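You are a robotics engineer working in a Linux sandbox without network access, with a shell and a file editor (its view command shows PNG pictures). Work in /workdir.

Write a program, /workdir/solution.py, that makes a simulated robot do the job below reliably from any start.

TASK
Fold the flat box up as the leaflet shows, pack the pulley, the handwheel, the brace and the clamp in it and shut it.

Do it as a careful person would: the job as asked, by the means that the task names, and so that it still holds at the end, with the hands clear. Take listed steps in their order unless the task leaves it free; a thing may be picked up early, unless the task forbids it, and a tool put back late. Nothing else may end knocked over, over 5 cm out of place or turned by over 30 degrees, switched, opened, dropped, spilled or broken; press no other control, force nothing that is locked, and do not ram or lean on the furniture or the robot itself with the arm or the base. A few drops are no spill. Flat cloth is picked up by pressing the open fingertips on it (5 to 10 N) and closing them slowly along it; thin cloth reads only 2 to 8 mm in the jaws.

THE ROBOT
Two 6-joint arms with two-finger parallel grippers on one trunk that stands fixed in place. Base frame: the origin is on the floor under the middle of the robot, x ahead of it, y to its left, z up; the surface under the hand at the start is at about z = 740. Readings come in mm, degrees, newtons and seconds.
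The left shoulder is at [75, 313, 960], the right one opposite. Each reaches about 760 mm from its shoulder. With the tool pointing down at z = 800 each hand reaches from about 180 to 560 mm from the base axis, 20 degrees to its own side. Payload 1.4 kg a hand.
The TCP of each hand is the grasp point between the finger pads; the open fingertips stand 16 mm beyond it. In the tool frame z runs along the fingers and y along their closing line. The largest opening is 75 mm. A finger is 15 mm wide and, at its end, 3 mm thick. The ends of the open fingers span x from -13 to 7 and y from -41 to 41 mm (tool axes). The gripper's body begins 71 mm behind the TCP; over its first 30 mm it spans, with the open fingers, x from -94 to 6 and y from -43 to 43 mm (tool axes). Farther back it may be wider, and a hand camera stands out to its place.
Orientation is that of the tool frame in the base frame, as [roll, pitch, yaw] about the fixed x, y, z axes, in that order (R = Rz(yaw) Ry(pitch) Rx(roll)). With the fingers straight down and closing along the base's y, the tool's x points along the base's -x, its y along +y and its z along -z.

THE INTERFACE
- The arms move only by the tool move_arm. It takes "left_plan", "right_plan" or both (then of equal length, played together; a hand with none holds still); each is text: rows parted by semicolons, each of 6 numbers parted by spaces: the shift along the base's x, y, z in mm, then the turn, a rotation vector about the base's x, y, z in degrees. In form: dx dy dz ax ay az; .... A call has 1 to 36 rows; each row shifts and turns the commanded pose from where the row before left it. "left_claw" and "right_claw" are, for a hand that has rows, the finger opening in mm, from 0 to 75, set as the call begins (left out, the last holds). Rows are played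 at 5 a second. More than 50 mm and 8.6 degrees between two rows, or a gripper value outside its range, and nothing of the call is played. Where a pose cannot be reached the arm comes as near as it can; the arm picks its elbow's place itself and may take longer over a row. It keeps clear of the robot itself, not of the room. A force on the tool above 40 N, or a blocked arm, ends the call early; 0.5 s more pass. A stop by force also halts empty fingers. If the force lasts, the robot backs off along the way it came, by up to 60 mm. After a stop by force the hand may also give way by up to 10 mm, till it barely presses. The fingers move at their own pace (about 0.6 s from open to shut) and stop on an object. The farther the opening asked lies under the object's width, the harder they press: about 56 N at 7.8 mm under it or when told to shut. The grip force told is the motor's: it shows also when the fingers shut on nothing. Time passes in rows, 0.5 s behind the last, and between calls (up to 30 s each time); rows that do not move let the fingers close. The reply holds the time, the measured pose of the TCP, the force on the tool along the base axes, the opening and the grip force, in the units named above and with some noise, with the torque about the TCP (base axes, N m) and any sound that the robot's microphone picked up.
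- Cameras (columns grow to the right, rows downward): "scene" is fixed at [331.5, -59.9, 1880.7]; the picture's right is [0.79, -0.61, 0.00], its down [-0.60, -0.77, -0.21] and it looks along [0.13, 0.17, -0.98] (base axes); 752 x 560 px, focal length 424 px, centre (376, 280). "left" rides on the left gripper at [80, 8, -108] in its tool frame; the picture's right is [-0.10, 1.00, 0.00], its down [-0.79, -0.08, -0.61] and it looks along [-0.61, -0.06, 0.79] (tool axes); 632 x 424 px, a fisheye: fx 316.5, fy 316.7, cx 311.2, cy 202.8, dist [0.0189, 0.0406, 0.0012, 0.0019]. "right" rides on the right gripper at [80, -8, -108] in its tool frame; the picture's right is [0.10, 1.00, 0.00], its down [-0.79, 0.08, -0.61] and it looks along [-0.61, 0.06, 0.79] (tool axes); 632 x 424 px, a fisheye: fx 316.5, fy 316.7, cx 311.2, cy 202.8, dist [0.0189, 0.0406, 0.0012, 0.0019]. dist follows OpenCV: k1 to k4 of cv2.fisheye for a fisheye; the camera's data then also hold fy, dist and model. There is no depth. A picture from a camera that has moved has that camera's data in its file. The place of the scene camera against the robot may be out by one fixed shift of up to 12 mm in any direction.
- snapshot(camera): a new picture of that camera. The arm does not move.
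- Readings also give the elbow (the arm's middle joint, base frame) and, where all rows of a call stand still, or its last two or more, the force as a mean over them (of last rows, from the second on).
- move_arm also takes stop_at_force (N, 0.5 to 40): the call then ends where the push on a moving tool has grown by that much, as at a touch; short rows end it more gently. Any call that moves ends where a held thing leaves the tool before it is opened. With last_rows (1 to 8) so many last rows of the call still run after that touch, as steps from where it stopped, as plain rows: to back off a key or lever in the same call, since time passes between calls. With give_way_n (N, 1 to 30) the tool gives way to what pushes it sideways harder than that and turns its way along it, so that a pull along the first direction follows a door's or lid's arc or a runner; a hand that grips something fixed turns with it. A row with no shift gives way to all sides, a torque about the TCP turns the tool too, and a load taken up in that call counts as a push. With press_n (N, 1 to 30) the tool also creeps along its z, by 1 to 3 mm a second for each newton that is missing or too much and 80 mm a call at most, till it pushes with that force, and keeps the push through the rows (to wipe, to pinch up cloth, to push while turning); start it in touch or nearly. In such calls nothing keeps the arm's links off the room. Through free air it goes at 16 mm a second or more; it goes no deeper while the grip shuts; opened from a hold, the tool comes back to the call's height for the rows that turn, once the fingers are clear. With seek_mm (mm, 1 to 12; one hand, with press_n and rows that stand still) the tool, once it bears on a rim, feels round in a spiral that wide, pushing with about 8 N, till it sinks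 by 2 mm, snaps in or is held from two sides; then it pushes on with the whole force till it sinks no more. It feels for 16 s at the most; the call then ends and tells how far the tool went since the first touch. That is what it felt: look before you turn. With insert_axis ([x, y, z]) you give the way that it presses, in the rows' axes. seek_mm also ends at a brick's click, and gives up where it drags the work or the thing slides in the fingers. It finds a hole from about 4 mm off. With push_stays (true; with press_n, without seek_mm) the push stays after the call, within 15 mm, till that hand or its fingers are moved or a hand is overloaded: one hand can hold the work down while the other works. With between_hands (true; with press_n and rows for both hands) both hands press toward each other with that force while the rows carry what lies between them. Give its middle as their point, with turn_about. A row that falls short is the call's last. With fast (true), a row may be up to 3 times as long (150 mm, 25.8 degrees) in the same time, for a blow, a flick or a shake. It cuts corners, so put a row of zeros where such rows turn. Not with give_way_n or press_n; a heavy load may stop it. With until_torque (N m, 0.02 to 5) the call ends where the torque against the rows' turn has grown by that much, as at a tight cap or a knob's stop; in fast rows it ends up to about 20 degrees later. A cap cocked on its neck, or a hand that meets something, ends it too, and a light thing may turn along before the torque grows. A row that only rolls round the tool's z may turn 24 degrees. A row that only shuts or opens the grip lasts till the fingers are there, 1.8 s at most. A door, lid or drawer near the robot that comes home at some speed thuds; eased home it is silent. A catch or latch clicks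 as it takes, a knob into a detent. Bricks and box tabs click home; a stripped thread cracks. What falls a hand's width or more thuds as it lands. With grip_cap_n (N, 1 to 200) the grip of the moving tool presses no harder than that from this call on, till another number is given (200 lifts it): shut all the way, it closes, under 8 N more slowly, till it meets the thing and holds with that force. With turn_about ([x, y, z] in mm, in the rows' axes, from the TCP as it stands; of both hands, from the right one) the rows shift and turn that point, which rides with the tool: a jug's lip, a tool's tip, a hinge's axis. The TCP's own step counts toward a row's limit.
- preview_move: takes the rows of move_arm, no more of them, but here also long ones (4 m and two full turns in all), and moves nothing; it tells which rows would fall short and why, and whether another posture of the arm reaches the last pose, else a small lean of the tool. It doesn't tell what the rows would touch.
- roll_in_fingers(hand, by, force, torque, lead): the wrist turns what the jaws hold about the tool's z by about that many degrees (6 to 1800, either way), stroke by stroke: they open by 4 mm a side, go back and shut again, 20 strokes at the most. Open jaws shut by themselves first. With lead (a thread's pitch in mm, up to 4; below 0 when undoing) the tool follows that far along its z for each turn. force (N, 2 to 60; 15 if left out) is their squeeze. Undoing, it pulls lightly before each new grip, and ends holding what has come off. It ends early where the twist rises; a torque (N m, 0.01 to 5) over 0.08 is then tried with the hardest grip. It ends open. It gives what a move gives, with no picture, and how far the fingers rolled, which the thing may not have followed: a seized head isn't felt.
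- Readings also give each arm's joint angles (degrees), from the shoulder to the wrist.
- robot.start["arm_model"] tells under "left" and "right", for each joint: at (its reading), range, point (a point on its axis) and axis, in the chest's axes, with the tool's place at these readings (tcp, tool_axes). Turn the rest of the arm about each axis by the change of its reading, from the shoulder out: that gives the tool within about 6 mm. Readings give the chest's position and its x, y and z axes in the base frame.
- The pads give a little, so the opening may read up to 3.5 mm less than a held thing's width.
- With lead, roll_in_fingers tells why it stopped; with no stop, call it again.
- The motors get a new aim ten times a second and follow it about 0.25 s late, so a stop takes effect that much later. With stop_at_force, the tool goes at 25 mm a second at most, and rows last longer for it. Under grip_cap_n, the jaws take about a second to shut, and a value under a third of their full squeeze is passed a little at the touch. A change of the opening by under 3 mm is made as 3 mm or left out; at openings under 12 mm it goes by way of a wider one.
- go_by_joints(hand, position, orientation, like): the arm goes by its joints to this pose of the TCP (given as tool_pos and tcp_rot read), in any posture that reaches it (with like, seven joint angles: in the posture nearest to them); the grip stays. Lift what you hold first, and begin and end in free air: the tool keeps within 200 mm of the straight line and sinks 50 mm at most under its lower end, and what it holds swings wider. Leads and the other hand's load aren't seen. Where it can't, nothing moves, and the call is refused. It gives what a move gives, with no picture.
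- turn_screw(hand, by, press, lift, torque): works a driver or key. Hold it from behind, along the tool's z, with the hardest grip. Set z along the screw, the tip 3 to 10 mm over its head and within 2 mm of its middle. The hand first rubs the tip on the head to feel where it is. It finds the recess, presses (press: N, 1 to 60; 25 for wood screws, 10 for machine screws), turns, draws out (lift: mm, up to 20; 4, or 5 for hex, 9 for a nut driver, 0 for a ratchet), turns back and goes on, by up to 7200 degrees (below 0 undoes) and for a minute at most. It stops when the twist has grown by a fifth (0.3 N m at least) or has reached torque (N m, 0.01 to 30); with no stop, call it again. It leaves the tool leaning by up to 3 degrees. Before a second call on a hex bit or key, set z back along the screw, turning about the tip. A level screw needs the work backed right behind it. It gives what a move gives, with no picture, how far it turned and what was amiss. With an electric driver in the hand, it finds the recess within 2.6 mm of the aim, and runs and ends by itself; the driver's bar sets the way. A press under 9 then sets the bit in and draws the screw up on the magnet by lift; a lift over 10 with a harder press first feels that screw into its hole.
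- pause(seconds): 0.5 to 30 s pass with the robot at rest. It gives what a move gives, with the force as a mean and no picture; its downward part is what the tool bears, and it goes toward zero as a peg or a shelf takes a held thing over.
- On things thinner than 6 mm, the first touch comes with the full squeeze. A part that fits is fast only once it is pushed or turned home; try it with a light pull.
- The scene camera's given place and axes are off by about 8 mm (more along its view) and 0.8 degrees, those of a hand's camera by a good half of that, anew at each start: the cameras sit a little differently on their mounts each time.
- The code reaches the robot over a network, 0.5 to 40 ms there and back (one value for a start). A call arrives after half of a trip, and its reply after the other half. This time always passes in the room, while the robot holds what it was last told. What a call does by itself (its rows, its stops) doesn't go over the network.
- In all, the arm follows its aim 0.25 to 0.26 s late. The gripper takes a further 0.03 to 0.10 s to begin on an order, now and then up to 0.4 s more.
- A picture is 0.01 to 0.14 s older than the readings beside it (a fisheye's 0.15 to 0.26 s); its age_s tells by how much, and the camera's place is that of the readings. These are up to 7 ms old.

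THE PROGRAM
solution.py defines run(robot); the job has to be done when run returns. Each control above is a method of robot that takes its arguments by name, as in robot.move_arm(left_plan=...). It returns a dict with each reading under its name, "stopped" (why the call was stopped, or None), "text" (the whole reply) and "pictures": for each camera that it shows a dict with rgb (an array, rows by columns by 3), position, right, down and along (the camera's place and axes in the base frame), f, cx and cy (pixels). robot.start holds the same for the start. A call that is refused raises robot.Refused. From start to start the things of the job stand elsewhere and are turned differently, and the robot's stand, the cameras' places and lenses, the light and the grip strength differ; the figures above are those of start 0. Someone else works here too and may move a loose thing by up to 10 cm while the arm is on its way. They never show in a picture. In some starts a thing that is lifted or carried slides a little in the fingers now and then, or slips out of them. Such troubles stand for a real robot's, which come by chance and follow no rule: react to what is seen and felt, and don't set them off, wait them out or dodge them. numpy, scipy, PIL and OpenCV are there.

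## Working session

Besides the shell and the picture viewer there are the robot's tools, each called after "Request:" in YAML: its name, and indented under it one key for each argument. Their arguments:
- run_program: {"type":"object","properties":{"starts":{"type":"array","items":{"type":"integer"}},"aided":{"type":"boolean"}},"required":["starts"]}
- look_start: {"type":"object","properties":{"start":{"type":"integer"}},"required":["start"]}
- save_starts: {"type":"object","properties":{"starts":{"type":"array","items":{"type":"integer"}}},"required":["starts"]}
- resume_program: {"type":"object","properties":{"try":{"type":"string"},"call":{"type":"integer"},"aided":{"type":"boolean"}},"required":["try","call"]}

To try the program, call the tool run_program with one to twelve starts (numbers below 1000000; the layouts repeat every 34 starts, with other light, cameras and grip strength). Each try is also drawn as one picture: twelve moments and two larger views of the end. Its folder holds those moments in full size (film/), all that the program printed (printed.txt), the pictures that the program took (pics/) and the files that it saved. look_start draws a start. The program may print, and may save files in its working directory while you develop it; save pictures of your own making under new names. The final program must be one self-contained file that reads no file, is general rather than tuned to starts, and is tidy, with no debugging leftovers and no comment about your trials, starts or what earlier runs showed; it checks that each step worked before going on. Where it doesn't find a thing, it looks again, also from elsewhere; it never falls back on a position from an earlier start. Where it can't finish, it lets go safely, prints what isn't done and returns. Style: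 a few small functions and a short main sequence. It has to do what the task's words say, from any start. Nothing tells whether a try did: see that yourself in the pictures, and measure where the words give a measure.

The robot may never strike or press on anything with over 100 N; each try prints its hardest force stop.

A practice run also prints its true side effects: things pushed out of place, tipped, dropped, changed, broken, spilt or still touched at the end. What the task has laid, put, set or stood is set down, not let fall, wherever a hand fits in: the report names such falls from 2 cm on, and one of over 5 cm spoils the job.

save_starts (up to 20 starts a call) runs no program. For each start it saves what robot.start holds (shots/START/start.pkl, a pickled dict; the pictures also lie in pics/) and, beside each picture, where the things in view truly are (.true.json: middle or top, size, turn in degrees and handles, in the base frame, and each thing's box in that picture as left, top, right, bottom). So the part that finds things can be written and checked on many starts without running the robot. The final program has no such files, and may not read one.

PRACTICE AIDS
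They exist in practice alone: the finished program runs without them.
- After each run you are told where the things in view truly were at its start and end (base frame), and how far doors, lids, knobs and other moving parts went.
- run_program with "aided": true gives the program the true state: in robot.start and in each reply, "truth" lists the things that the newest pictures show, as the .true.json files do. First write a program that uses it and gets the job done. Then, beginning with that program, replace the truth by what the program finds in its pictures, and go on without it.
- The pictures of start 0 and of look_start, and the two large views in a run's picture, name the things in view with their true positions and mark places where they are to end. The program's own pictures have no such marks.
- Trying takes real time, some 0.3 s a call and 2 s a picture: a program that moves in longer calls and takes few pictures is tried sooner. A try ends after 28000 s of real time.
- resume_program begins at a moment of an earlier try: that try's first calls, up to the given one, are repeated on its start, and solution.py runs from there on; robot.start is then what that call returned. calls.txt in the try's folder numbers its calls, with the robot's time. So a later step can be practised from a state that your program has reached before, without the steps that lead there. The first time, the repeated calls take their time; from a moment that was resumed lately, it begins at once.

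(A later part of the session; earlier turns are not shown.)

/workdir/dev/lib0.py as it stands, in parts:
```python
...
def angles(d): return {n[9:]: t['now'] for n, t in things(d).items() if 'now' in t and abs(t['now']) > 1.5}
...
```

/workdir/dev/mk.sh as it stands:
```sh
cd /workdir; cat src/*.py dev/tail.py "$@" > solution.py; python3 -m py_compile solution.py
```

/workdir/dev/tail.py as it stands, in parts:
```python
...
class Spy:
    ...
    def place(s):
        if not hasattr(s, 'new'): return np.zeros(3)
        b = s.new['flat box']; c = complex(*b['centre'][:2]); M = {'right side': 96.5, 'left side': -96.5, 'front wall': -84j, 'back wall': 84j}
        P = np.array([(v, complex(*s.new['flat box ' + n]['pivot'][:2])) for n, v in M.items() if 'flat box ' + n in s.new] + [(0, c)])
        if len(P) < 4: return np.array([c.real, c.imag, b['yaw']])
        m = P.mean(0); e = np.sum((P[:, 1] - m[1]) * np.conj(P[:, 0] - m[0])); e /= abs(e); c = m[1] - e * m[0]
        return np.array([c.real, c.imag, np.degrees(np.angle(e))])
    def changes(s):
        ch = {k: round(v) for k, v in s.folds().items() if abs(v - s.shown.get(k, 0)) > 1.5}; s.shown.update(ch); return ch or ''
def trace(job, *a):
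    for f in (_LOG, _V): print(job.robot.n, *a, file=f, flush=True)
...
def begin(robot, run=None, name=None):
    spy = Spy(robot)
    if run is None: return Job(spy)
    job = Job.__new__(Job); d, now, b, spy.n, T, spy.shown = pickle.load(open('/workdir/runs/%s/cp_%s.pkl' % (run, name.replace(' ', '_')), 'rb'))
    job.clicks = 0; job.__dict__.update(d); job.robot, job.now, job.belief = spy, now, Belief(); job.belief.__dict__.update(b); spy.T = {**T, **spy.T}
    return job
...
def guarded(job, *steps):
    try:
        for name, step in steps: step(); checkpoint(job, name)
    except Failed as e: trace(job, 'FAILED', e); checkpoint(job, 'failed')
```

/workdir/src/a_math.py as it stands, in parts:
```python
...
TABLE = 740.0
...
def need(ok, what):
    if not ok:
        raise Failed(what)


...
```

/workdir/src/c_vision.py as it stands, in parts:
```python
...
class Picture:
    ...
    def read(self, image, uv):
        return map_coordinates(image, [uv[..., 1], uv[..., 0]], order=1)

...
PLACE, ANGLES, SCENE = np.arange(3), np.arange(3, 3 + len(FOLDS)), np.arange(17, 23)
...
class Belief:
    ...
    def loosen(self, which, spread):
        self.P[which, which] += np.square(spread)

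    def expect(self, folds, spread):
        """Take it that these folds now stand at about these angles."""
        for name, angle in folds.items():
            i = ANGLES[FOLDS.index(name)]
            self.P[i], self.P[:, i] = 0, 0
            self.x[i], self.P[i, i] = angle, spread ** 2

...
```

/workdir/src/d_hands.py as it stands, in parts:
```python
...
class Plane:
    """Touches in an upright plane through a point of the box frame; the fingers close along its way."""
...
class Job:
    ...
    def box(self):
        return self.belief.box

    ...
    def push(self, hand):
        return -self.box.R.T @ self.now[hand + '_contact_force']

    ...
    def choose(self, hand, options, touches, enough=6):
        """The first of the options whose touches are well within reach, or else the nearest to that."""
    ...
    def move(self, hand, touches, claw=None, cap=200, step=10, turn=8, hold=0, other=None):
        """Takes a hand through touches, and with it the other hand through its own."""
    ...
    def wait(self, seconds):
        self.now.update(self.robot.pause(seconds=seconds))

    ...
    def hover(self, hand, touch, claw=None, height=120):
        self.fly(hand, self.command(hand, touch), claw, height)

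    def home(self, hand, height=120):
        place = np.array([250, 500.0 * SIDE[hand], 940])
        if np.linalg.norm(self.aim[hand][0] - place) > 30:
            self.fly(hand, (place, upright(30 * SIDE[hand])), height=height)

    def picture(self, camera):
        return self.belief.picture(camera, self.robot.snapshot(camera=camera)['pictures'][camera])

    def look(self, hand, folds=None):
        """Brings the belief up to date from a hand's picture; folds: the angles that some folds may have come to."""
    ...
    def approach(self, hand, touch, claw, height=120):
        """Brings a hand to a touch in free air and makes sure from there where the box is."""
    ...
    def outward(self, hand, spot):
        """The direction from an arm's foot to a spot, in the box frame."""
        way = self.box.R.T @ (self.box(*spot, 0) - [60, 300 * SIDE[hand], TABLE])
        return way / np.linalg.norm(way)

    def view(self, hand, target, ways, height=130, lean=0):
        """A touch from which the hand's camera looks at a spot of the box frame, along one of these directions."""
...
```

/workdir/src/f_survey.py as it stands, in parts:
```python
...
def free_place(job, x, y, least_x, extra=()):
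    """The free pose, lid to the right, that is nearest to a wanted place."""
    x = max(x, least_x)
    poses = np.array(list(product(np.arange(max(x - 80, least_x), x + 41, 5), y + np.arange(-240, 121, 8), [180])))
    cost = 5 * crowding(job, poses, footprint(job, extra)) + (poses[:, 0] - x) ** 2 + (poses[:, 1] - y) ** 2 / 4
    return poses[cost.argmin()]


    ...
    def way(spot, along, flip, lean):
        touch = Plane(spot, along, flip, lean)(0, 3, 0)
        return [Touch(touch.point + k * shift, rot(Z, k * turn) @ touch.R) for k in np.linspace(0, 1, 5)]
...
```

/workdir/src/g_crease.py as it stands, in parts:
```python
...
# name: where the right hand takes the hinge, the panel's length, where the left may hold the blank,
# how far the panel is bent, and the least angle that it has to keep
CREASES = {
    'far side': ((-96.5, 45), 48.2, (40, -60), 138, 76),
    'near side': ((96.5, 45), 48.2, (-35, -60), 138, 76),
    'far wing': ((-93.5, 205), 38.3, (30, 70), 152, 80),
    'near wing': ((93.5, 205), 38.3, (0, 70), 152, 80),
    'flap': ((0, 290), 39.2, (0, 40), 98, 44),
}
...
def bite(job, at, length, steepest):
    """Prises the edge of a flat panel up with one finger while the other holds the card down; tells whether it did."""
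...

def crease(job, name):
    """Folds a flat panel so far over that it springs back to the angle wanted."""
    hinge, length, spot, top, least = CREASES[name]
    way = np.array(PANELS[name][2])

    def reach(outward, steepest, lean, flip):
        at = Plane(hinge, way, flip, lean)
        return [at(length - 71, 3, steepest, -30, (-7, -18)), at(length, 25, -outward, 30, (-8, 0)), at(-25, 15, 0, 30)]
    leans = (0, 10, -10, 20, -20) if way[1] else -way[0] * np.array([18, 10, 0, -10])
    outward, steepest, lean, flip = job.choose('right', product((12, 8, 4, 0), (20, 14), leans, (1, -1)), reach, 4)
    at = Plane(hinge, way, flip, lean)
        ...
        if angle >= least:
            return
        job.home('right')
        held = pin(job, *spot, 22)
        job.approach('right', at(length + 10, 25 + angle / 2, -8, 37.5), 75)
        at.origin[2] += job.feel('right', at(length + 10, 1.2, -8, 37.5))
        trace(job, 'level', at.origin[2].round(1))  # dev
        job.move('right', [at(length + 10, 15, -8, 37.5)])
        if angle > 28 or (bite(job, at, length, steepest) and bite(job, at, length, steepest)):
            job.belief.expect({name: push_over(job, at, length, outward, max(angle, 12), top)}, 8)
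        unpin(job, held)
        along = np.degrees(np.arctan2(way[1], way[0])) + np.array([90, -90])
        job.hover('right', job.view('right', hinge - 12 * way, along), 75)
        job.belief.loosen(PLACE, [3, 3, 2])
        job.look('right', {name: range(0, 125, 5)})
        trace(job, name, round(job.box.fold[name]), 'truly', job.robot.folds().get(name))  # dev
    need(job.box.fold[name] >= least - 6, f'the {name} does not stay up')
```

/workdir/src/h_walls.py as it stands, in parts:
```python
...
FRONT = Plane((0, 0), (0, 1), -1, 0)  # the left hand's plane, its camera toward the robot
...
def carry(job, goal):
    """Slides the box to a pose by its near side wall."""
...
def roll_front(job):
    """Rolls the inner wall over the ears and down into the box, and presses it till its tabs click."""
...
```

```bash
cd /workdir; cat runs/086_start0/log.txt | cut -c1-220; grep -A45 "== near back ear" runs/086_start0/moves.txt | cut -c1-150
```

```text
153 level 3.5
171 push 40 8 felt 58 g 3.1  [ 424.4 -196.8 -179.1]
172 push 86 6.8 felt 91 g 2.1  [ 425.2 -197.  -178.7]
173 push 119 6.3 felt 114 g 2.5  [ 425.2 -197.  -178.7]
174 push 142 6.8 felt 122 g 2.6  [ 425.2 -197.  -178.7]
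175 push 150 8.8 felt 128 g 3.0  [ 425.4 -197.  -178.3]
176 push 152 10.8 felt 148 g 2.5  [ 427.4 -197.4 -176.8]
182 near wing 56 truly 52.6
190 level 3.7
194 push 84 8 felt 97 g 1.8  [ 427.  -201.  -176.5]
195 push 125 6.8 felt 120 g 2.3  [ 428.  -201.  -175.9]
196 push 148 7.4 felt 144 g 1.3  [ 428.  -201.  -175.9]
197 push 152 7.8 felt 152 g 1.2  [ 428.  -201.  -175.9]
203 near wing 121 truly 90.0
203 == near wing t=514 [ 428.  -202.1 -175.8] {'near side': 80, 'far side': 83, 'near wing': 90, 'far wing': 103}
212 level -0.3
230 push 40 8 felt 54 g 3.2  [ 430.8 -207.  -175.9]
231 push 82 6.8 felt 92 g 2.5  [ 430.8 -207.  -175.9]
232 push 98 5.7 felt 91 g 2.5  [ 430.8 -207.  -175.9]
233 push 98 6.5 felt 98 g 2.3  [ 431.  -207.  -175.9]
239 flap 54 truly 58.8
239 == flap t=602 [ 431. -210. -176.] {'flap': 59, 'near side': 80, 'far side': 83, 'near wing': 90, 'far wing': 103}
244 fold_ear STOP  ['right hand out of reach, approached as far as the arm can: row 21 (row 21: joint 4 at its end (1 is at the sho']
248 far front ear top  [ 433.8 -218.  -176.4]
251 fold_ear STOP  ['right hand out of reach, approached as far as the arm can: row 5 (row 5: joint 4 at its end (1 is at the shoul']
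253 == far front ear t=655 [ 435.  -224.  -176.5] {'flap': 59, 'near side': 80, 'far side': 84, 'near wing': 90, 'far wing': 103, 'far front ear': 80}
262 near front ear top  [ 435.8 -226.2 -176.7]
267 == near front ear t=709 [ 435.8 -229.  -176.8] {'flap': 59, 'near side': 81, 'far side': 84, 'near wing': 90, 'far wing': 103, 'near front ear': 80, 'far front ear': 80}
276 far back ear top  [ 437.  -232.8 -176.7]
281 == far back ear t=763 [ 437.4 -234.  -177. ] {'flap': 59, 'near side': 81, 'far side': 84, 'near wing': 90, 'far wing': 103, 'near front ear': 80, 'far front ear': 80, 'far back ear': 80}
290 near back ear top  [ 438.4 -237.  -177. ]
295 == near back ear t=816 [ 438.6 -238.  -177. ] {'flap': 59, 'near side': 81, 'far side': 84, 'near wing': 90, 'far wing': 103, 'near front ear': 80, 'far front ear': 80, 'near back ear': 81, 'far back ear': 80}
305 sweep  [ 441.6 -246.4 -179.7]
313 == front t=870 [ 442. -241. -178.] {'front': 46, 'rim': 8, 'flap': 59, 'near side': 81, 'far side': 81, 'near wing': 90, 'far wing': 102, 'near front ear': 85, 'far front ear': 85, 'near back ear': 81, 'far back ear'
295 == near back ear t=816 [ 438.6 -238.  -177. ] {'flap': 59, 'near side': 81, 'far side': 84, 'near wing': 90, 'far wing': 103, 'near front ear': 80
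295 choose hold_wall r [-30, 1] 16
296 hold_wall r [111  49  78] F [ 0  0 -1] w 60.0 g 0   
297 look right 0.98/0.5 [ 442.6 -240.3  182.5] err [ 4.  -2.3 -0.5] {'flap': (55, 59), 'near back ear': (85, 81), 'near wing': (130, 90)}
298 hold_wall r [94 52 19] F [-3  0 -1] w 60.0 g 0   
299 hold_wall r [93 51 19] F [1 0 0] w 2.0 g 56   {'near side': 89}
300 raise_front l [  -1 -211   70] F [ 1  0 -1] w 0.0 g 41   
301 look left 0.95/0.5 [ 444.3 -242.6  182.3] err [ 1.5 -5.5 -0.5] {'flap': (55, 59), 'near side': (80, 89), 'near back ear': (85, 81), 'near wing': (
302 raise_front l [  -1 -206   28] F [-4  2 -1] w 0.0 g 41   {'near side': 79}
302 raise_front r [94 50 53] F [-1 -1  2] w 2.0 g 56   {'near side': 79}
303 raise_front l [  -2 -166    3] F [ 0  9 -4] w 0.0 g 41   {'front': 2, 'near side': 81}
304 raise_front r [97 54 17] F [ -2  -2 -21] w 2.0 g 56   {'front': 6, 'rim': 4, 'inner': 3, 'near side': 90}
305 raise_front l [  1 -84  51] F [-3  6 -1] w 0.0 g 41   {'front': 81, 'rim': 8, 'inner': 1, 'far side': 81, 'near front ear': 89, 'far front ear': 8
305 sweep  [ 441.6 -246.4 -179.7]
307 raise_front l [   1 -209   68] F [ 1 -1  2] w 0.0 g 41   {'front': 46, 'near front ear': 87, 'far front ear': 85}
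308 let_wall_go r [96 52 19] F [-2  0 -2] w 2.0 g 56   
309 let_wall_go r [95 51 96] F [-1  0  2] w 40.0 g 0   {'near side': 81, 'near front ear': 85}
310 let_wall_go r [200 255 184] F [-1  0  1] w 40.0 g 0   
311 raise_front l [  93 -152  131] F [1 0 0] w 0.0 g 41   
312 look left 0.94/0.5 [ 447.8 -245.3  181.3] err [ 5.6 -4.3 -0.5] {'rim': (4, 8), 'flap': (55, 59), 'near back ear': (85, 81), 'near wing': (131, 90)
313 raise_front l [ 178 -755  185] F [ 3  2 -2] w 0.0 g 41   
313 == front t=870 [ 442. -241. -178.] {'front': 46, 'rim': 8, 'flap': 59, 'near side': 81, 'far side': 81, 'near wing': 90, 'far wing': 102, 'near fr
```

```bash
cd /workdir; python3 - <<'EOF'
s = open('/workdir/src/g_crease.py').read()
a = s.index("        along = np.degrees(np.arctan2(way[1], way[0]))")
b = s.index("        trace(job, name, round(job.box.fold[name])")
s = s[:a] + "        measure_fold(job, name, hinge, way)\n" + s[b:]
s = s.replace("def crease(job, name):", '''def measure_fold(job, name, hinge, way):
    """Looks at a panel from inside the box, which shows steep angles, and if it is low from above its hinge."""
    along = np.degrees(np.arctan2(way[1], way[0])) + np.array([90, -90])
    job.belief.loosen(PLACE, [3, 3, 2])
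    for inside, claw in ((115, 0), (10, 75)):
        job.hover('right', job.view('right', hinge - inside * way, along), claw)
        job.look('right', {name: range(0, 125, 5)})
        if job.box.fold[name] > 65:
            return


def crease(job, name):''')
s = s.replace("if angle > 28 or (bite(job, at, length, steepest) and bite(job, at, length, steepest)):", "if angle > 28 or sum(bite(job, at, length, steepest) for _ in range(bites)) >= 2:")
s = s.replace("hinge, length, spot, top, least = CREASES[name]", "hinge, length, spot, bites, top, least = CREASES[name]")
s = s.replace("(40, -60), 138", "(40, -60), 2, 138").replace("(-35, -60), 138", "(-35, -60), 2, 138").replace("(30, 70), 152, 80", "(30, 70), 3, 155, 87").replace("(0, 70), 152, 80", "(0, 70), 3, 155, 87").replace("(0, 40), 98", "(0, 40), 2, 98")
s = s.replace("# how far the panel is bent, and", "# how often the edge is prised up, how far the panel is bent, and")
open('/workdir/src/g_crease.py', 'w').write(s)
EOF
cat > src/i_lid.py <<'EOF'


# ---------------------------------------------------------------- back wall and lid

def on_lid(at, back, lid, along, pitch, finger=0.0, force=(0, 0)):
    """The touch on the lid's outside, along from its hinge, with back wall and lid at these angles."""
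    a, g = np.radians([back, back + lid])
    return at(84 + 48 * np.cos(a) + along * np.cos(g) + 4 * np.sin(g),
              0.5 + 48 * np.sin(a) + along * np.sin(g) - 4 * np.cos(g), -pitch, finger, force)


def lid_plane(job, touches):
    """The plane in which the right hand best reaches some touches behind the lid."""
    options = [((0, 0), (0, 1), flip, lean) for lean in (0, 10, 20, 30, -10) for flip in (1, -1)]
    return Plane(*job.choose('right', options, lambda *option: touches(Plane(*option))))


def pin_floor(job):
    """Presses the middle of the floor down with the left hand's shut fingers."""
    job.approach('left', FRONT(-50, 75, 36), 0)
    job.move('left', [FRONT(-5, 15, 36), FRONT(-3, 3, 36), FRONT(-3, 3, 36, 0, (-2, -14))])
    need(job.push('left')[2] < -5, 'the hand does not hold the box down')


LEAVE_FLOOR = [FRONT(-3, 3, 36), FRONT(-15, 29, 48), FRONT(-75, 67, 52), FRONT(-135, 84, 50)]


def look_at_lid(job):
    job.belief.loosen(PLACE, [4, 4, 1.5])
    job.hover('left', job.view('left', (0, 30), (90, 60, 120, 30), 150), 75)
    job.look('left', {'back': range(0, 100, 5), 'lid': range(-5, 95, 5)})


def stand_lid(job):
    """Slips the right fingers under the flap and lifts lid and back wall, which then stay half way up."""
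    at = lid_plane(job, lambda at: [at(350, 60, -50), at(330, 6, -55), on_lid(at, 75, 10, 105, 55), on_lid(at, 90, 20, 38, 58)])
    for _ in range(2):
        if job.box.fold['back'] > 25:
            return
        pin_floor(job)
        job.hover('right', at(350, 60, -50), 0)
        job.move('right', [at(335, 6, -55), at(302, 6, -55), at(300, 6, -55, 0, (-2, 0))], step=14)
        job.move('right', [on_lid(at, back, lid, along, 55, 0, (-push, 0)) for back, lid, along, push in (
            (8, 0, 163, 2), (18, 0, 158, 2), (30, 2, 145, 2), (45, 4, 132, 1), (60, 7, 120, 1), (75, 10, 105, 2),
            (85, 15, 75, 3), (90, 20, 55, 4), (90, 35, 55, 5))], hold=1)
        trace(job, 'lid up', job.robot.changes(), job.robot.place())  # dev
        job.wait(10)
        job.move('right', [on_lid(at, *place, 55) for place in ((80, 12, 70), (65, 8, 110), (52, 6, 135))]
                 + [at(290, 140, -50)], step=14)
        job.move('left', LEAVE_FLOOR, step=14)
        job.home('right', 170)
        job.belief.expect({'back': 44, 'lid': 10, 'near back ear': 85, 'far back ear': 85}, 3)
        look_at_lid(job)
    need(job.box.fold['back'] > 25, 'the back wall does not stay up')
EOF
cat > dev/f4.py <<'EOF'
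def tray_pics(job):
    m = np.mean(list(job.parts.values()), 0); spot = (job.box.R.T @ ([*m, TABLE] - job.box.centre))[:2]
    o = job.outward('left', spot); way = np.degrees(np.arctan2(o[1], o[0]))
    for h in (130, 60):
        job.hover('left', job.view('left', spot, (way, way + 30, way - 30), h), 75); job.picture('left')
def run(robot):
    job = begin(robot, '086_start0', 'front'); job.belief.expect({'near wing': 90}, 3)
    guarded(job, ('C', lambda: carry(job, free_place(job, 360, -90, job.edge + 100))), ('roll', lambda: roll_front(job)), ('lid', lambda: stand_lid(job)), ('pics', lambda: tray_pics(job)))
EOF
sh dev/mk.sh dev/f4.py
```

```text
(no output)
```

Request:
resume_program:
  try: "086_start0"
  call: 313
  aided: true

```text
start 0: the program ran to its end; ended at 964 s after 41 calls; force stops 1, the hardest at 40 N; side effects: flatbox is still touched; picture: runs/087_start0/film.png
truly, at the start (base frame, mm): flat box middle [519.0, -166.0, 741.0], turned 138.0 degrees; pulley middle [596.0, 177.0, 753.0], turned 166.0 degrees; flat box inside top [518.0, -167.0, 743.0], turned 138.0 degrees; handwheel middle [520.0, 195.0, 753.0], turned 176.0 degrees; brace middle [578.0, 101.0, 753.0], turned 158.0 degrees; clamp middle [502.0, 119.0, 753.0], turned -169.0 degrees; flat box right back ear middle [357.0, -164.0, 741.0], turned to 0.0 degrees (shut 90.0, open 0.0); flat box right side middle [430.0, -84.0, 741.0], turned to 0.0 degrees (shut 90.0, open 0.0); flat box right lid wing middle [293.0, -250.0, 741.0], turned to 0.0 degrees (shut 90.0, open 0.0); flat box back wall middle [446.0, -246.0, 741.0], turned to -0.0 degrees (shut 90.0, open 0.0); flat box lid middle [377.0, -322.0, 741.0], turned to 0.0 degrees (shut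 90.0, open 0.0); flat box right front ear middle [504.0, -3.0, 741.0], turned to -0.0 degrees (shut 90.0, open 0.0); flat box lid flap middle [310.0, -395.0, 741.0], turned to 0.0 degrees (shut 90.0, open 0.0); flat box front wall middle [592.0, -86.0, 741.0], turned to -0.0 degrees (shut 90.0, open 0.0); flat box left back ear middle [535.0, -327.0, 741.0], turned to 0.0 degrees (shut 90.0, open 0.0); flat box wall top middle [611.0, -66.0, 741.0], turned to 0.0 degrees (shut 90.0, open 0.0)
truly, at the end (base frame, mm): flat box middle [369.0, -117.0, 741.0], turned -180.0 degrees; pulley middle [596.0, 177.0, 753.0], turned 166.0 degrees; flat box inside top [369.0, -119.0, 743.0], turned -180.0 degrees; handwheel middle [520.0, 195.0, 753.0], turned 176.0 degrees; brace middle [578.0, 101.0, 753.0], turned 158.0 degrees; clamp middle [502.0, 119.0, 753.0], turned -169.0 degrees; flat box lid flap middle [370.0, -418.0, 758.0], turned to 58.5 degrees (shut 90.0, open 0.0); flat box front wall middle [369.0, -17.0, 760.0], turned to 49.8 degrees (shut 90.0, open 0.0); flat box left side middle [470.0, -117.0, 765.0], turned to 80.7 degrees (shut 90.0, open 0.0); flat box right side middle [269.0, -117.0, 765.0], turned to 80.8 degrees (shut 90.0, open 0.0); flat box right front ear middle [297.0, -36.0, 770.0], turned to 88.3 degrees (shut 90.0, open 0.0); flat box left front ear middle [440.0, -34.0, 770.0], turned to 85.3 degrees (shut 90.0, open 0.0); flat box wall top middle [369.0, 0.0, 781.0], turned to 8.0 degrees (shut 90.0, open 0.0); flat box back wall middle [370.0, -225.0, 742.0], turned to 0.0 degrees (shut 90.0, open 0.0); flat box left back ear middle [444.0, -202.0, 769.0], turned to 80.0 degrees (shut 90.0, open 0.0); flat box right back ear middle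 [295.0, -202.0, 769.0], turned to 80.7 degrees (shut 90.0, open 0.0)
truly, parts that move: flat box right back ear turns from 90 (shut) to 0 (open) degrees: 0 at the start, -1.2 to 143.7 on the way, 80.7 at the end; flat box right side turns from 90 (shut) to 0 (open) degrees: 0 at the start, 0 to 90.5 on the way, 80.8 at the end; flat box right lid wing turns from 90 (shut) to 0 (open) degrees: 0 at the start, 0 to 151.2 on the way, 89.7 at the end; flat box back wall turns from 90 (shut) to 0 (open) degrees: -0 at the start, -1.3 to 1.6 on the way, 0 at the end; flat box lid turns from 90 (shut) to 0 (open) degrees: 0 at the start, -0.2 to 0 on the way, -0 at the end; flat box right front ear turns from 90 (shut) to 0 (open) degrees: -0 at the start, -1.2 to 156.7 on the way, 88.3 at the end; flat box lid flap turns from 90 (shut) to 0 (open) degrees: 0 at the start, 0 to 101.3 on the way, 58.5 at the end; flat box front wall turns from 90 (shut) to 0 (open) degrees: -0 at the start, -0 to 92.5 on the way, 49.8 at the end
```

```bash
cd /workdir; cat runs/087_start0/moves.txt | cut -c1-210
```

```text
313 choose hold_wall r [-30, 1] 17
314 hold_wall r [108  51  80] F [ 0  0 -1] w 60.0 g 0   
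315 look right 0.98/0.5 [ 447.4 -245.3  181.4] err [ 5.3 -4.3 -0.6] {'rim': (5, 8), 'flap': (55, 59), 'near back ear': (85, 81), 'far front ear': (81, 85)}
316 hold_wall r [94 52 19] F [-2  0 -1] w 60.0 g 0   
317 hold_wall r [94 51 19] F [ 2 -2  1] w 2.0 g 56   {'near side': 89}
318 carry r [93 52 20] F [1 0 1] w 2.0 g 56   
319 let_wall_go r [93 52 20] F [-2 -1 -5] w 2.0 g 56   
320 let_wall_go r [94 50 98] F [-1 -1  1] w 40.0 g 0   {'near side': 81}
321 let_wall_go r [111 416 186] F [-1  3  2] w 40.0 g 0   
322 carry r [ 65 -22 130] F [-1 -1 -1] w 75.0 g 0   
323 look right 0.83/0.5 [371.1 -91.1 180.2] err [ 5.5 -3.1 -0.5] {'flap': (55, 58), 'near back ear': (85, 81), 'far front ear': (81, 85)}
323 == C t=898 [ 365.6  -88.  -179.2] {'front': 45, 'rim': 8, 'flap': 58, 'near side': 81, 'far side': 81, 'near wing': 90, 'far wing': 102, 'near front ear': 85, 'far front ear': 85, 'near back ear': 81, 'far 
323 choose hold_wall r [-30, 1] 25
324 hold_wall r [109  50  79] F [ 0  0 -2] w 60.0 g 0   
325 look right 0.94/0.5 [370.8 -90.7 180.2] err [ 5.1 -2.8 -0.6] {'flap': (55, 58), 'near back ear': (85, 81), 'far front ear': (81, 85)}
326 hold_wall r [94 51 16] F [-2  0 -1] w 60.0 g 0   
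327 hold_wall r [95 51 16] F [1 1 1] w 2.0 g 56   {'near side': 89}
328 roll_front l [  -3 -190   71] F [-1  1 -1] w 0.0 g 41   
329 look left 0.92/0.5 [370.8 -90.4 180.2] err [ 2.6 -2.4 -0.5] {'flap': (55, 58), 'near side': (81, 90), 'near front ear': (83, 86), 'near back ear': (85, 81), 'far front ear': (81, 85)}
330 roll_front l [   0 -123   84] F [-4  1  0] w 0.0 g 41   {'front': 62, 'near front ear': 88}
331 roll_front l [   0 -135   67] F [-2  0  0] w 62.0 g 0   {'front': 46, 'near front ear': 86}
331 roll  [ 368.9  -88.  -179.3]
332 roll_front l [  2 -83  49] F [ 3 -1  1] w 62.0 g 0   {'front': 49}
332 roll  [367.6 -91.  179.5]
333 roll_front l [  1 -90  33] F [ 5 -1  1] w 52.0 g 0   {'front': 47}
333 roll  [367.6 -90.8 179.7]
334 roll_front l [  1 -92  24] F [-5  4 -1] w 42.0 g 0   {'front': 54, 'near front ear': 88}
334 roll  [367.6 -90.8 179.7]
335 roll_front l [  1 -91  21] F [-3  5 -3] w 33.0 g 1   {'front': 60, 'rim': 10}
335 roll  [367.6 -90.8 179.7]
336 roll_front l [  2 -87  22] F [ -3   7 -11] w 22.5 g 2   {'front': 69, 'rim': 13, 'inner': 4}
337 roll_front l [  2 -89  18] F [ -4  10 -14] w 37.0 g 3   {'front': 60, 'rim': 20, 'inner': 10}
338 roll_front l [ -1 -81  25] F [ -5   6 -13] w 3.0 g 56   {'front': 92, 'rim': 9, 'inner': -1, 'near front ear': 157, 'far front ear': 105}
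338 pinch 3.0  [368.6 -91.2 179.7]
339 roll_front l [  0 -81  25] F [  3  -2 -15] w 2.8 g 15   {'rim': 6, 'near front ear': 93, 'far front ear': 91}
340 roll_front l [  3 -87  17] F [ -1   1 -33] w 2.8 g 15   {'front': 87, 'near front ear': 89, 'far front ear': 89}
341 roll_front l [  0 -83  23] F [  0   1 -24] w 2.0 g 56   {'front': 89}
341 clicks 0 0  [368.8 -91.2 179.8]
342 roll_front l [  0 -87  20] F [-1  3 -9] w 40.5 g 2   {'front': 64, 'rim': 14, 'inner': 6, 'far front ear': 85}
343 roll_front l [  0 -85  87] F [-1  0  3] w 40.2 g 0   {'front': 72, 'rim': 9, 'inner': 2}
344 let_wall_go r [95 52 16] F [ 0  0 -1] w 2.0 g 56   
345 let_wall_go r [97 51 98] F [2 1 1] w 40.0 g 0   {'front': 59, 'near side': 81}
346 let_wall_go r [119 414 185] F [-1  2  1] w 40.0 g 0   {'front': 57}
347 roll_front l [ 93 -62 128] F [0 1 0] w 40.0 g 0   {'front': 50}
348 look left 0.75/6 [ 373.2 -121.6  179.9] err [ 3.9 -4.6 -0.1] {'front': (90, 50), 'rim': (81, 8), 'inner': (99, 1), 'near side': (89, 81), 'near back ear': (85, 81), 'far side': (88, 80), 'far front ear': (9
349 roll_front l [ 114 -628  186] F [1 1 1] w 40.0 g 0   
349 == roll t=949 [ 369. -117. -180.] {'front': 50, 'rim': 8, 'flap': 58, 'near side': 81, 'far side': 80, 'near wing': 90, 'far wing': 102, 'near front ear': 88, 'far front ear': 85, 'near back ear': 81, 'far 
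349 choose lid_plane r [[0, 0], [0, 1], -1, 20] 14
350 pin_floor l [  2 -47  75] F [ 1 -1 -1] w 0.0 g 42   
351 look left 0.56/0.5 [ 373.3 -122.3  179.8] err [ 4.1 -5.3 -0.2] {'front': (90, 50), 'rim': (81, 8), 'inner': (99, 1), 'near side': (89, 81), 'near back ear': (85, 81), 'far side': (87, 80), 'far front ear': 
352 pin_floor l [ 2 -7  0] F [ -1   1 -21] w 0.0 g 42   
353 stand_lid r [  1 348  61] F [ 1  0 -2] w 0.0 g 42   
354 stand_lid r [  0 317   8] F [-2  2 -1] w 0.0 g 0 stopped in row 9 (right hand): the force on the tool passed its limit   
354 FAILED the right hand has met something
354 == failed t=964 [ 369.2 -117.   180. ] {'front': 50, 'rim': 8, 'flap': 58, 'near side': 81, 'far side': 81, 'near wing': 90, 'far wing': 102, 'near front ear': 88, 'far front ear': 85, 'near back ear': 81, 
```

```bash
cd /workdir; ls; ls src dev; wc -l src/*.py; cat src/a_math.py src/b_box.py
```

```text
__pycache__
dev
log.txt
pics
runs
shots
solution.py
src
start0
view
dev:
V.pkl
V2.pkl
armfit.py
armfit2.py
bundle.py
common.py
e1.py
e10.py
e11.py
e12.py
e13.py
e14.py
e15.py
e2.py
e20.py
e21.py
e22.py
e23.py
e24.py
e25.py
e26.py
e27.py
e28.py
e29.py
e3.py
e30.py
e31.py
e32.py
e33.py
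e34.py
e35.py
e36.py
e37.py
e4.py
e5.py
e6.py
e7.py
e8.py
e9.py
f1.py
f2.py
f3.py
f4.py
fing.py
fit0.py
fr.py
grid.py
kin.py
l.sh
last.sh
lib0.py
lib1.py
lib2.py
lib3.py
lib4.py
m1.py
m2.py
mk.sh
montage.py
off.py
old_crease.py
old_crease3.py
old_sweep.py
prim.py
t.py
tail.py
top.py
v1.py
v2.py
v3.py

src:
a_math.py
b_box.py
c_vision.py
d_hands.py
e_table.py
f_survey.py
g_crease.py
h_walls.py
i_lid.py
  104 src/a_math.py
   81 src/b_box.py
  260 src/c_vision.py
  210 src/d_hands.py
   61 src/e_table.py
  149 src/f_survey.py
  144 src/g_crease.py
  146 src/h_walls.py
   54 src/i_lid.py
 1209 total
"""Folds the flat box, packs the four parts and shuts it.

Box frame: origin at the middle of the box's floor on the table, +y toward the lid, z up.
Lengths are in mm, angles in degrees, forces in N.
"""
from itertools import product
from typing import NamedTuple

import cv2
import numpy as np
from scipy.ndimage import map_coordinates
from scipy.spatial.transform import Rotation

X, Y, Z = np.eye(3)
TABLE = 740.0
SIDE = {'left': 1, 'right': -1}
OTHER = {'left': 'right', 'right': 'left'}
DOWN = np.diag([-1.0, 1.0, -1.0])


class Failed(Exception):
    """A step did not give what it should."""


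def need(ok, what):
    if not ok:
        raise Failed(what)


# ---------------------------------------------------------------- geometry and arm model

def rot(axis, deg):
    x, y, z = axis
    K = np.array([[0, -z, y], [z, 0, -x], [-y, x, 0]]) / np.sqrt(x * x + y * y + z * z)
    a = np.radians(deg)
    return np.eye(3) + np.sin(a) * K + (1 - np.cos(a)) * K @ K


def turned(v):
    a = np.linalg.norm(v)
    return rot(v, a) if a > 1e-9 else np.eye(3)


def rotvec(R):
    return np.degrees(Rotation.from_matrix(R).as_rotvec())


def wrap(deg):
    return (deg + 180) % 360 - 180


def upright(yaw):
    """The tool pointing down, its fingers closing along the direction yaw + 90."""
    return rot(Z, yaw) @ DOWN


WRIST_TO_TCP = np.array([44, 0, 166.3])
LOW = np.array([-148, -88, 16, -88, 2, -118])
HIGH = np.array([173, 118, 175, 88, 178, 118])
JOINT_STIFFNESS = np.array([333, 333, 333, 15, 15, 15.0])  # N m per radian


def fk(hand, q, err=np.zeros(8)):
    """TCP pose at joint angles q; err: shift and tilt of the arm's foot, errors of its lengths."""
    m = SIDE[hand]
    R = turned([err[3], err[4], 0]) @ rot(Z, -m * q[0])
    p = np.array([60, 300.0 * m, 919]) + err[:3] + R @ [20, 0, 41]
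    R = R @ rot(Y, q[1])
    p = p + R @ [0, 0, 264 + err[5]]
    R = R @ rot(Y, q[2] - 90)
    p = p + R @ [245 + err[6], 0, 60]
    R = R @ rot(Y, q[3] - 90)
    p = p + R @ [0, 0, -74 - err[7]]
    R = R @ rot(X, m * (q[4] - 90)) @ rot(Z, m * q[5]) @ DOWN
    return p + R @ WRIST_TO_TCP, R


def ik(hand, p, R):
    """Joint angles for a TCP pose, and the margin to the nearest limit (below 0: out of reach)."""
    m = SIDE[hand]
    w = p - R @ WRIST_TO_TCP - [60, 300 * m, 960]
    a = np.arctan2(w[1], w[0])
    L = rot(Z, -np.degrees(a)) @ R
    lean, tilt = np.arcsin(np.clip(L[1, 2], -1, 1)), np.arctan2(L[0, 2], -L[2, 2])
    r, z = np.hypot(w[0], w[1]) - 20 - 74 * np.sin(tilt), w[2] + 74 * np.cos(tilt)
    upper, fore, span = 264.0, np.hypot(245, 60), np.hypot(r, z)
    c = (span ** 2 - upper ** 2 - fore ** 2) / (2 * upper * fore)
    elbow = np.arccos(np.clip(c, -1, 1))
    q2 = np.arctan2(r, z) - np.arctan2(fore * np.sin(elbow), upper + fore * np.cos(elbow))
    q3 = elbow + np.arctan2(60, 245)
    B = (rot(Y, -np.degrees(tilt)) @ rot(X, np.degrees(lean)) @ DOWN).T @ L
    q = np.degrees([-m * a, q2, q3, np.pi - tilt - q2 - q3, np.pi / 2 + m * lean,
                    -m * np.arctan2(B[1, 0], B[0, 0])])
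    return q, min(np.min(q - LOW), np.min(HIGH - q), upper + fore - span)


def jacobian(hand, q, point):
    """How a point of the tool moves with each joint, in m per radian."""
    def place(angles):
        p, R = fk(hand, angles)
        return p + R @ point
    here = place(q)
    return np.array([place(q + 0.01 * e) - here for e in np.eye(6)]).T / np.radians(10)


# ---------------------------------------------------------------- the box as hinged panels

def mirrored(points):
    return [(-x, y) for x, y in points[::-1]]


def whole(half):
    return half + mirrored(half)


# name: parent, a point on the hinge, the way the panel lies from it, outline (all on the flat blank)
PANELS = {
    'floor': (None, None, None, whole([(96.5, -84), (96.5, 84)])),
    'front': ('floor', (0, -84), (0, -1), whole([(97.3, -132.5), (97.3, -84)])),
    'rim': ('front', (0, -132.5), (0, -1), whole([(94, -139), (94, -132.5)])),
    'inner': ('rim', (0, -139), (0, -1), whole([(37, -186), (38, -189), (68, -189), (69, -186), (91, -186), (94, -139)])),
    'back': ('floor', (0, 84), (0, 1), whole([(96.6, 84), (96.6, 132)])),
    'lid': ('back', (0, 132), (0, 1), whole([(93.5, 132), (93.5, 290)])),
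    'flap': ('lid', (0, 290), (0, 1), whole([(87, 290), (75, 329.2)])),
}
for s, end, flip in ((1, 'near', list), (-1, 'far', mirrored)):
    PANELS.update({
        end + ' side': ('floor', (96.5 * s, 0), (s, 0), flip([(96.5, -81), (144.7, -81), (144.7, 81), (96.5, 81)])),
        end + ' front ear': (end + ' side', (120 * s, -81), (0, -1),
                             flip([(100.2, -81), (100.2, -139.8), (133.2, -139.9), (143, -120), (143, -81)])),
        end + ' back ear': (end + ' side', (120 * s, 81), (0, 1),
                            flip([(100.2, 81), (142.8, 81), (142.7, 118), (133, 136.2), (100.2, 136.2)])),
        end + ' wing': ('lid', (93.5 * s, 200), (s, 0),
                        flip([(93.5, 139), (103, 141), (113, 148), (122, 163), (132, 184), (131.6, 270), (93.5, 284)])),
    })
FOLDS = list(PANELS)[1:]


def rim_samples(outline, gap=5.0):
    """Points along an outline, and the outline's direction at each."""
    points, ways = [], []
    for a, b in zip(np.array(outline, float), np.roll(outline, -1, 0)):
        length = np.linalg.norm(b - a)
        n = max(1, int(length / gap))
        points += [a + (b - a) * (k + 0.5) / n for k in range(n)]
        ways += [(b - a) / length] * n
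    return np.c_[points, np.zeros(len(points))], np.c_[ways, np.zeros(len(ways))]


RIMS = {name: rim_samples(panel[3]) for name, panel in PANELS.items()}
OWNER = np.concatenate([[name] * len(RIMS[name][0]) for name in PANELS])


def carried_by(name):
    return [name] + [c for child, panel in PANELS.items() if panel[0] == name for c in carried_by(child)]


MOVES_WITH = {name: np.isin(OWNER, carried_by(name)) for name in FOLDS}


class Box:
    """The box's place and fold angles; called with a point of the box frame, it gives that in the base frame."""

    def __init__(self, state):
        self.centre, self.yaw = np.array([state[0], state[1], TABLE]), state[2]
        self.R = rot(Z, self.yaw)
        self.fold = dict(zip(FOLDS, state[3:]))
        self.frames, self.hinges = {'floor': (self(0, 0, 1.5), self.R)}, {}
        for name in FOLDS:
            parent, point, way, _ = PANELS[name]
            origin, R = self.frames[parent]
            point, axis = np.array([*point, 0.0]), np.array([way[1], -way[0], 0.0])
            Q = rot(axis, self.fold[name])
            self.frames[name] = origin + R @ (point - Q @ point), R @ Q
            self.hinges[name] = origin + R @ point, R @ axis

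    def __call__(self, x, y, z):
        return self.centre + self.R @ [x, y, z]

    def rims(self):
        """Points on all panels' rims, with the rim's direction and the panel's normal at each."""
        parts = [(origin + RIMS[name][0] @ R.T, RIMS[name][1] @ R.T, np.tile(R[:, 2], (len(RIMS[name][0]), 1)))
                 for name, (origin, R) in self.frames.items()]
        return [np.concatenate(part) for part in zip(*parts)]
```

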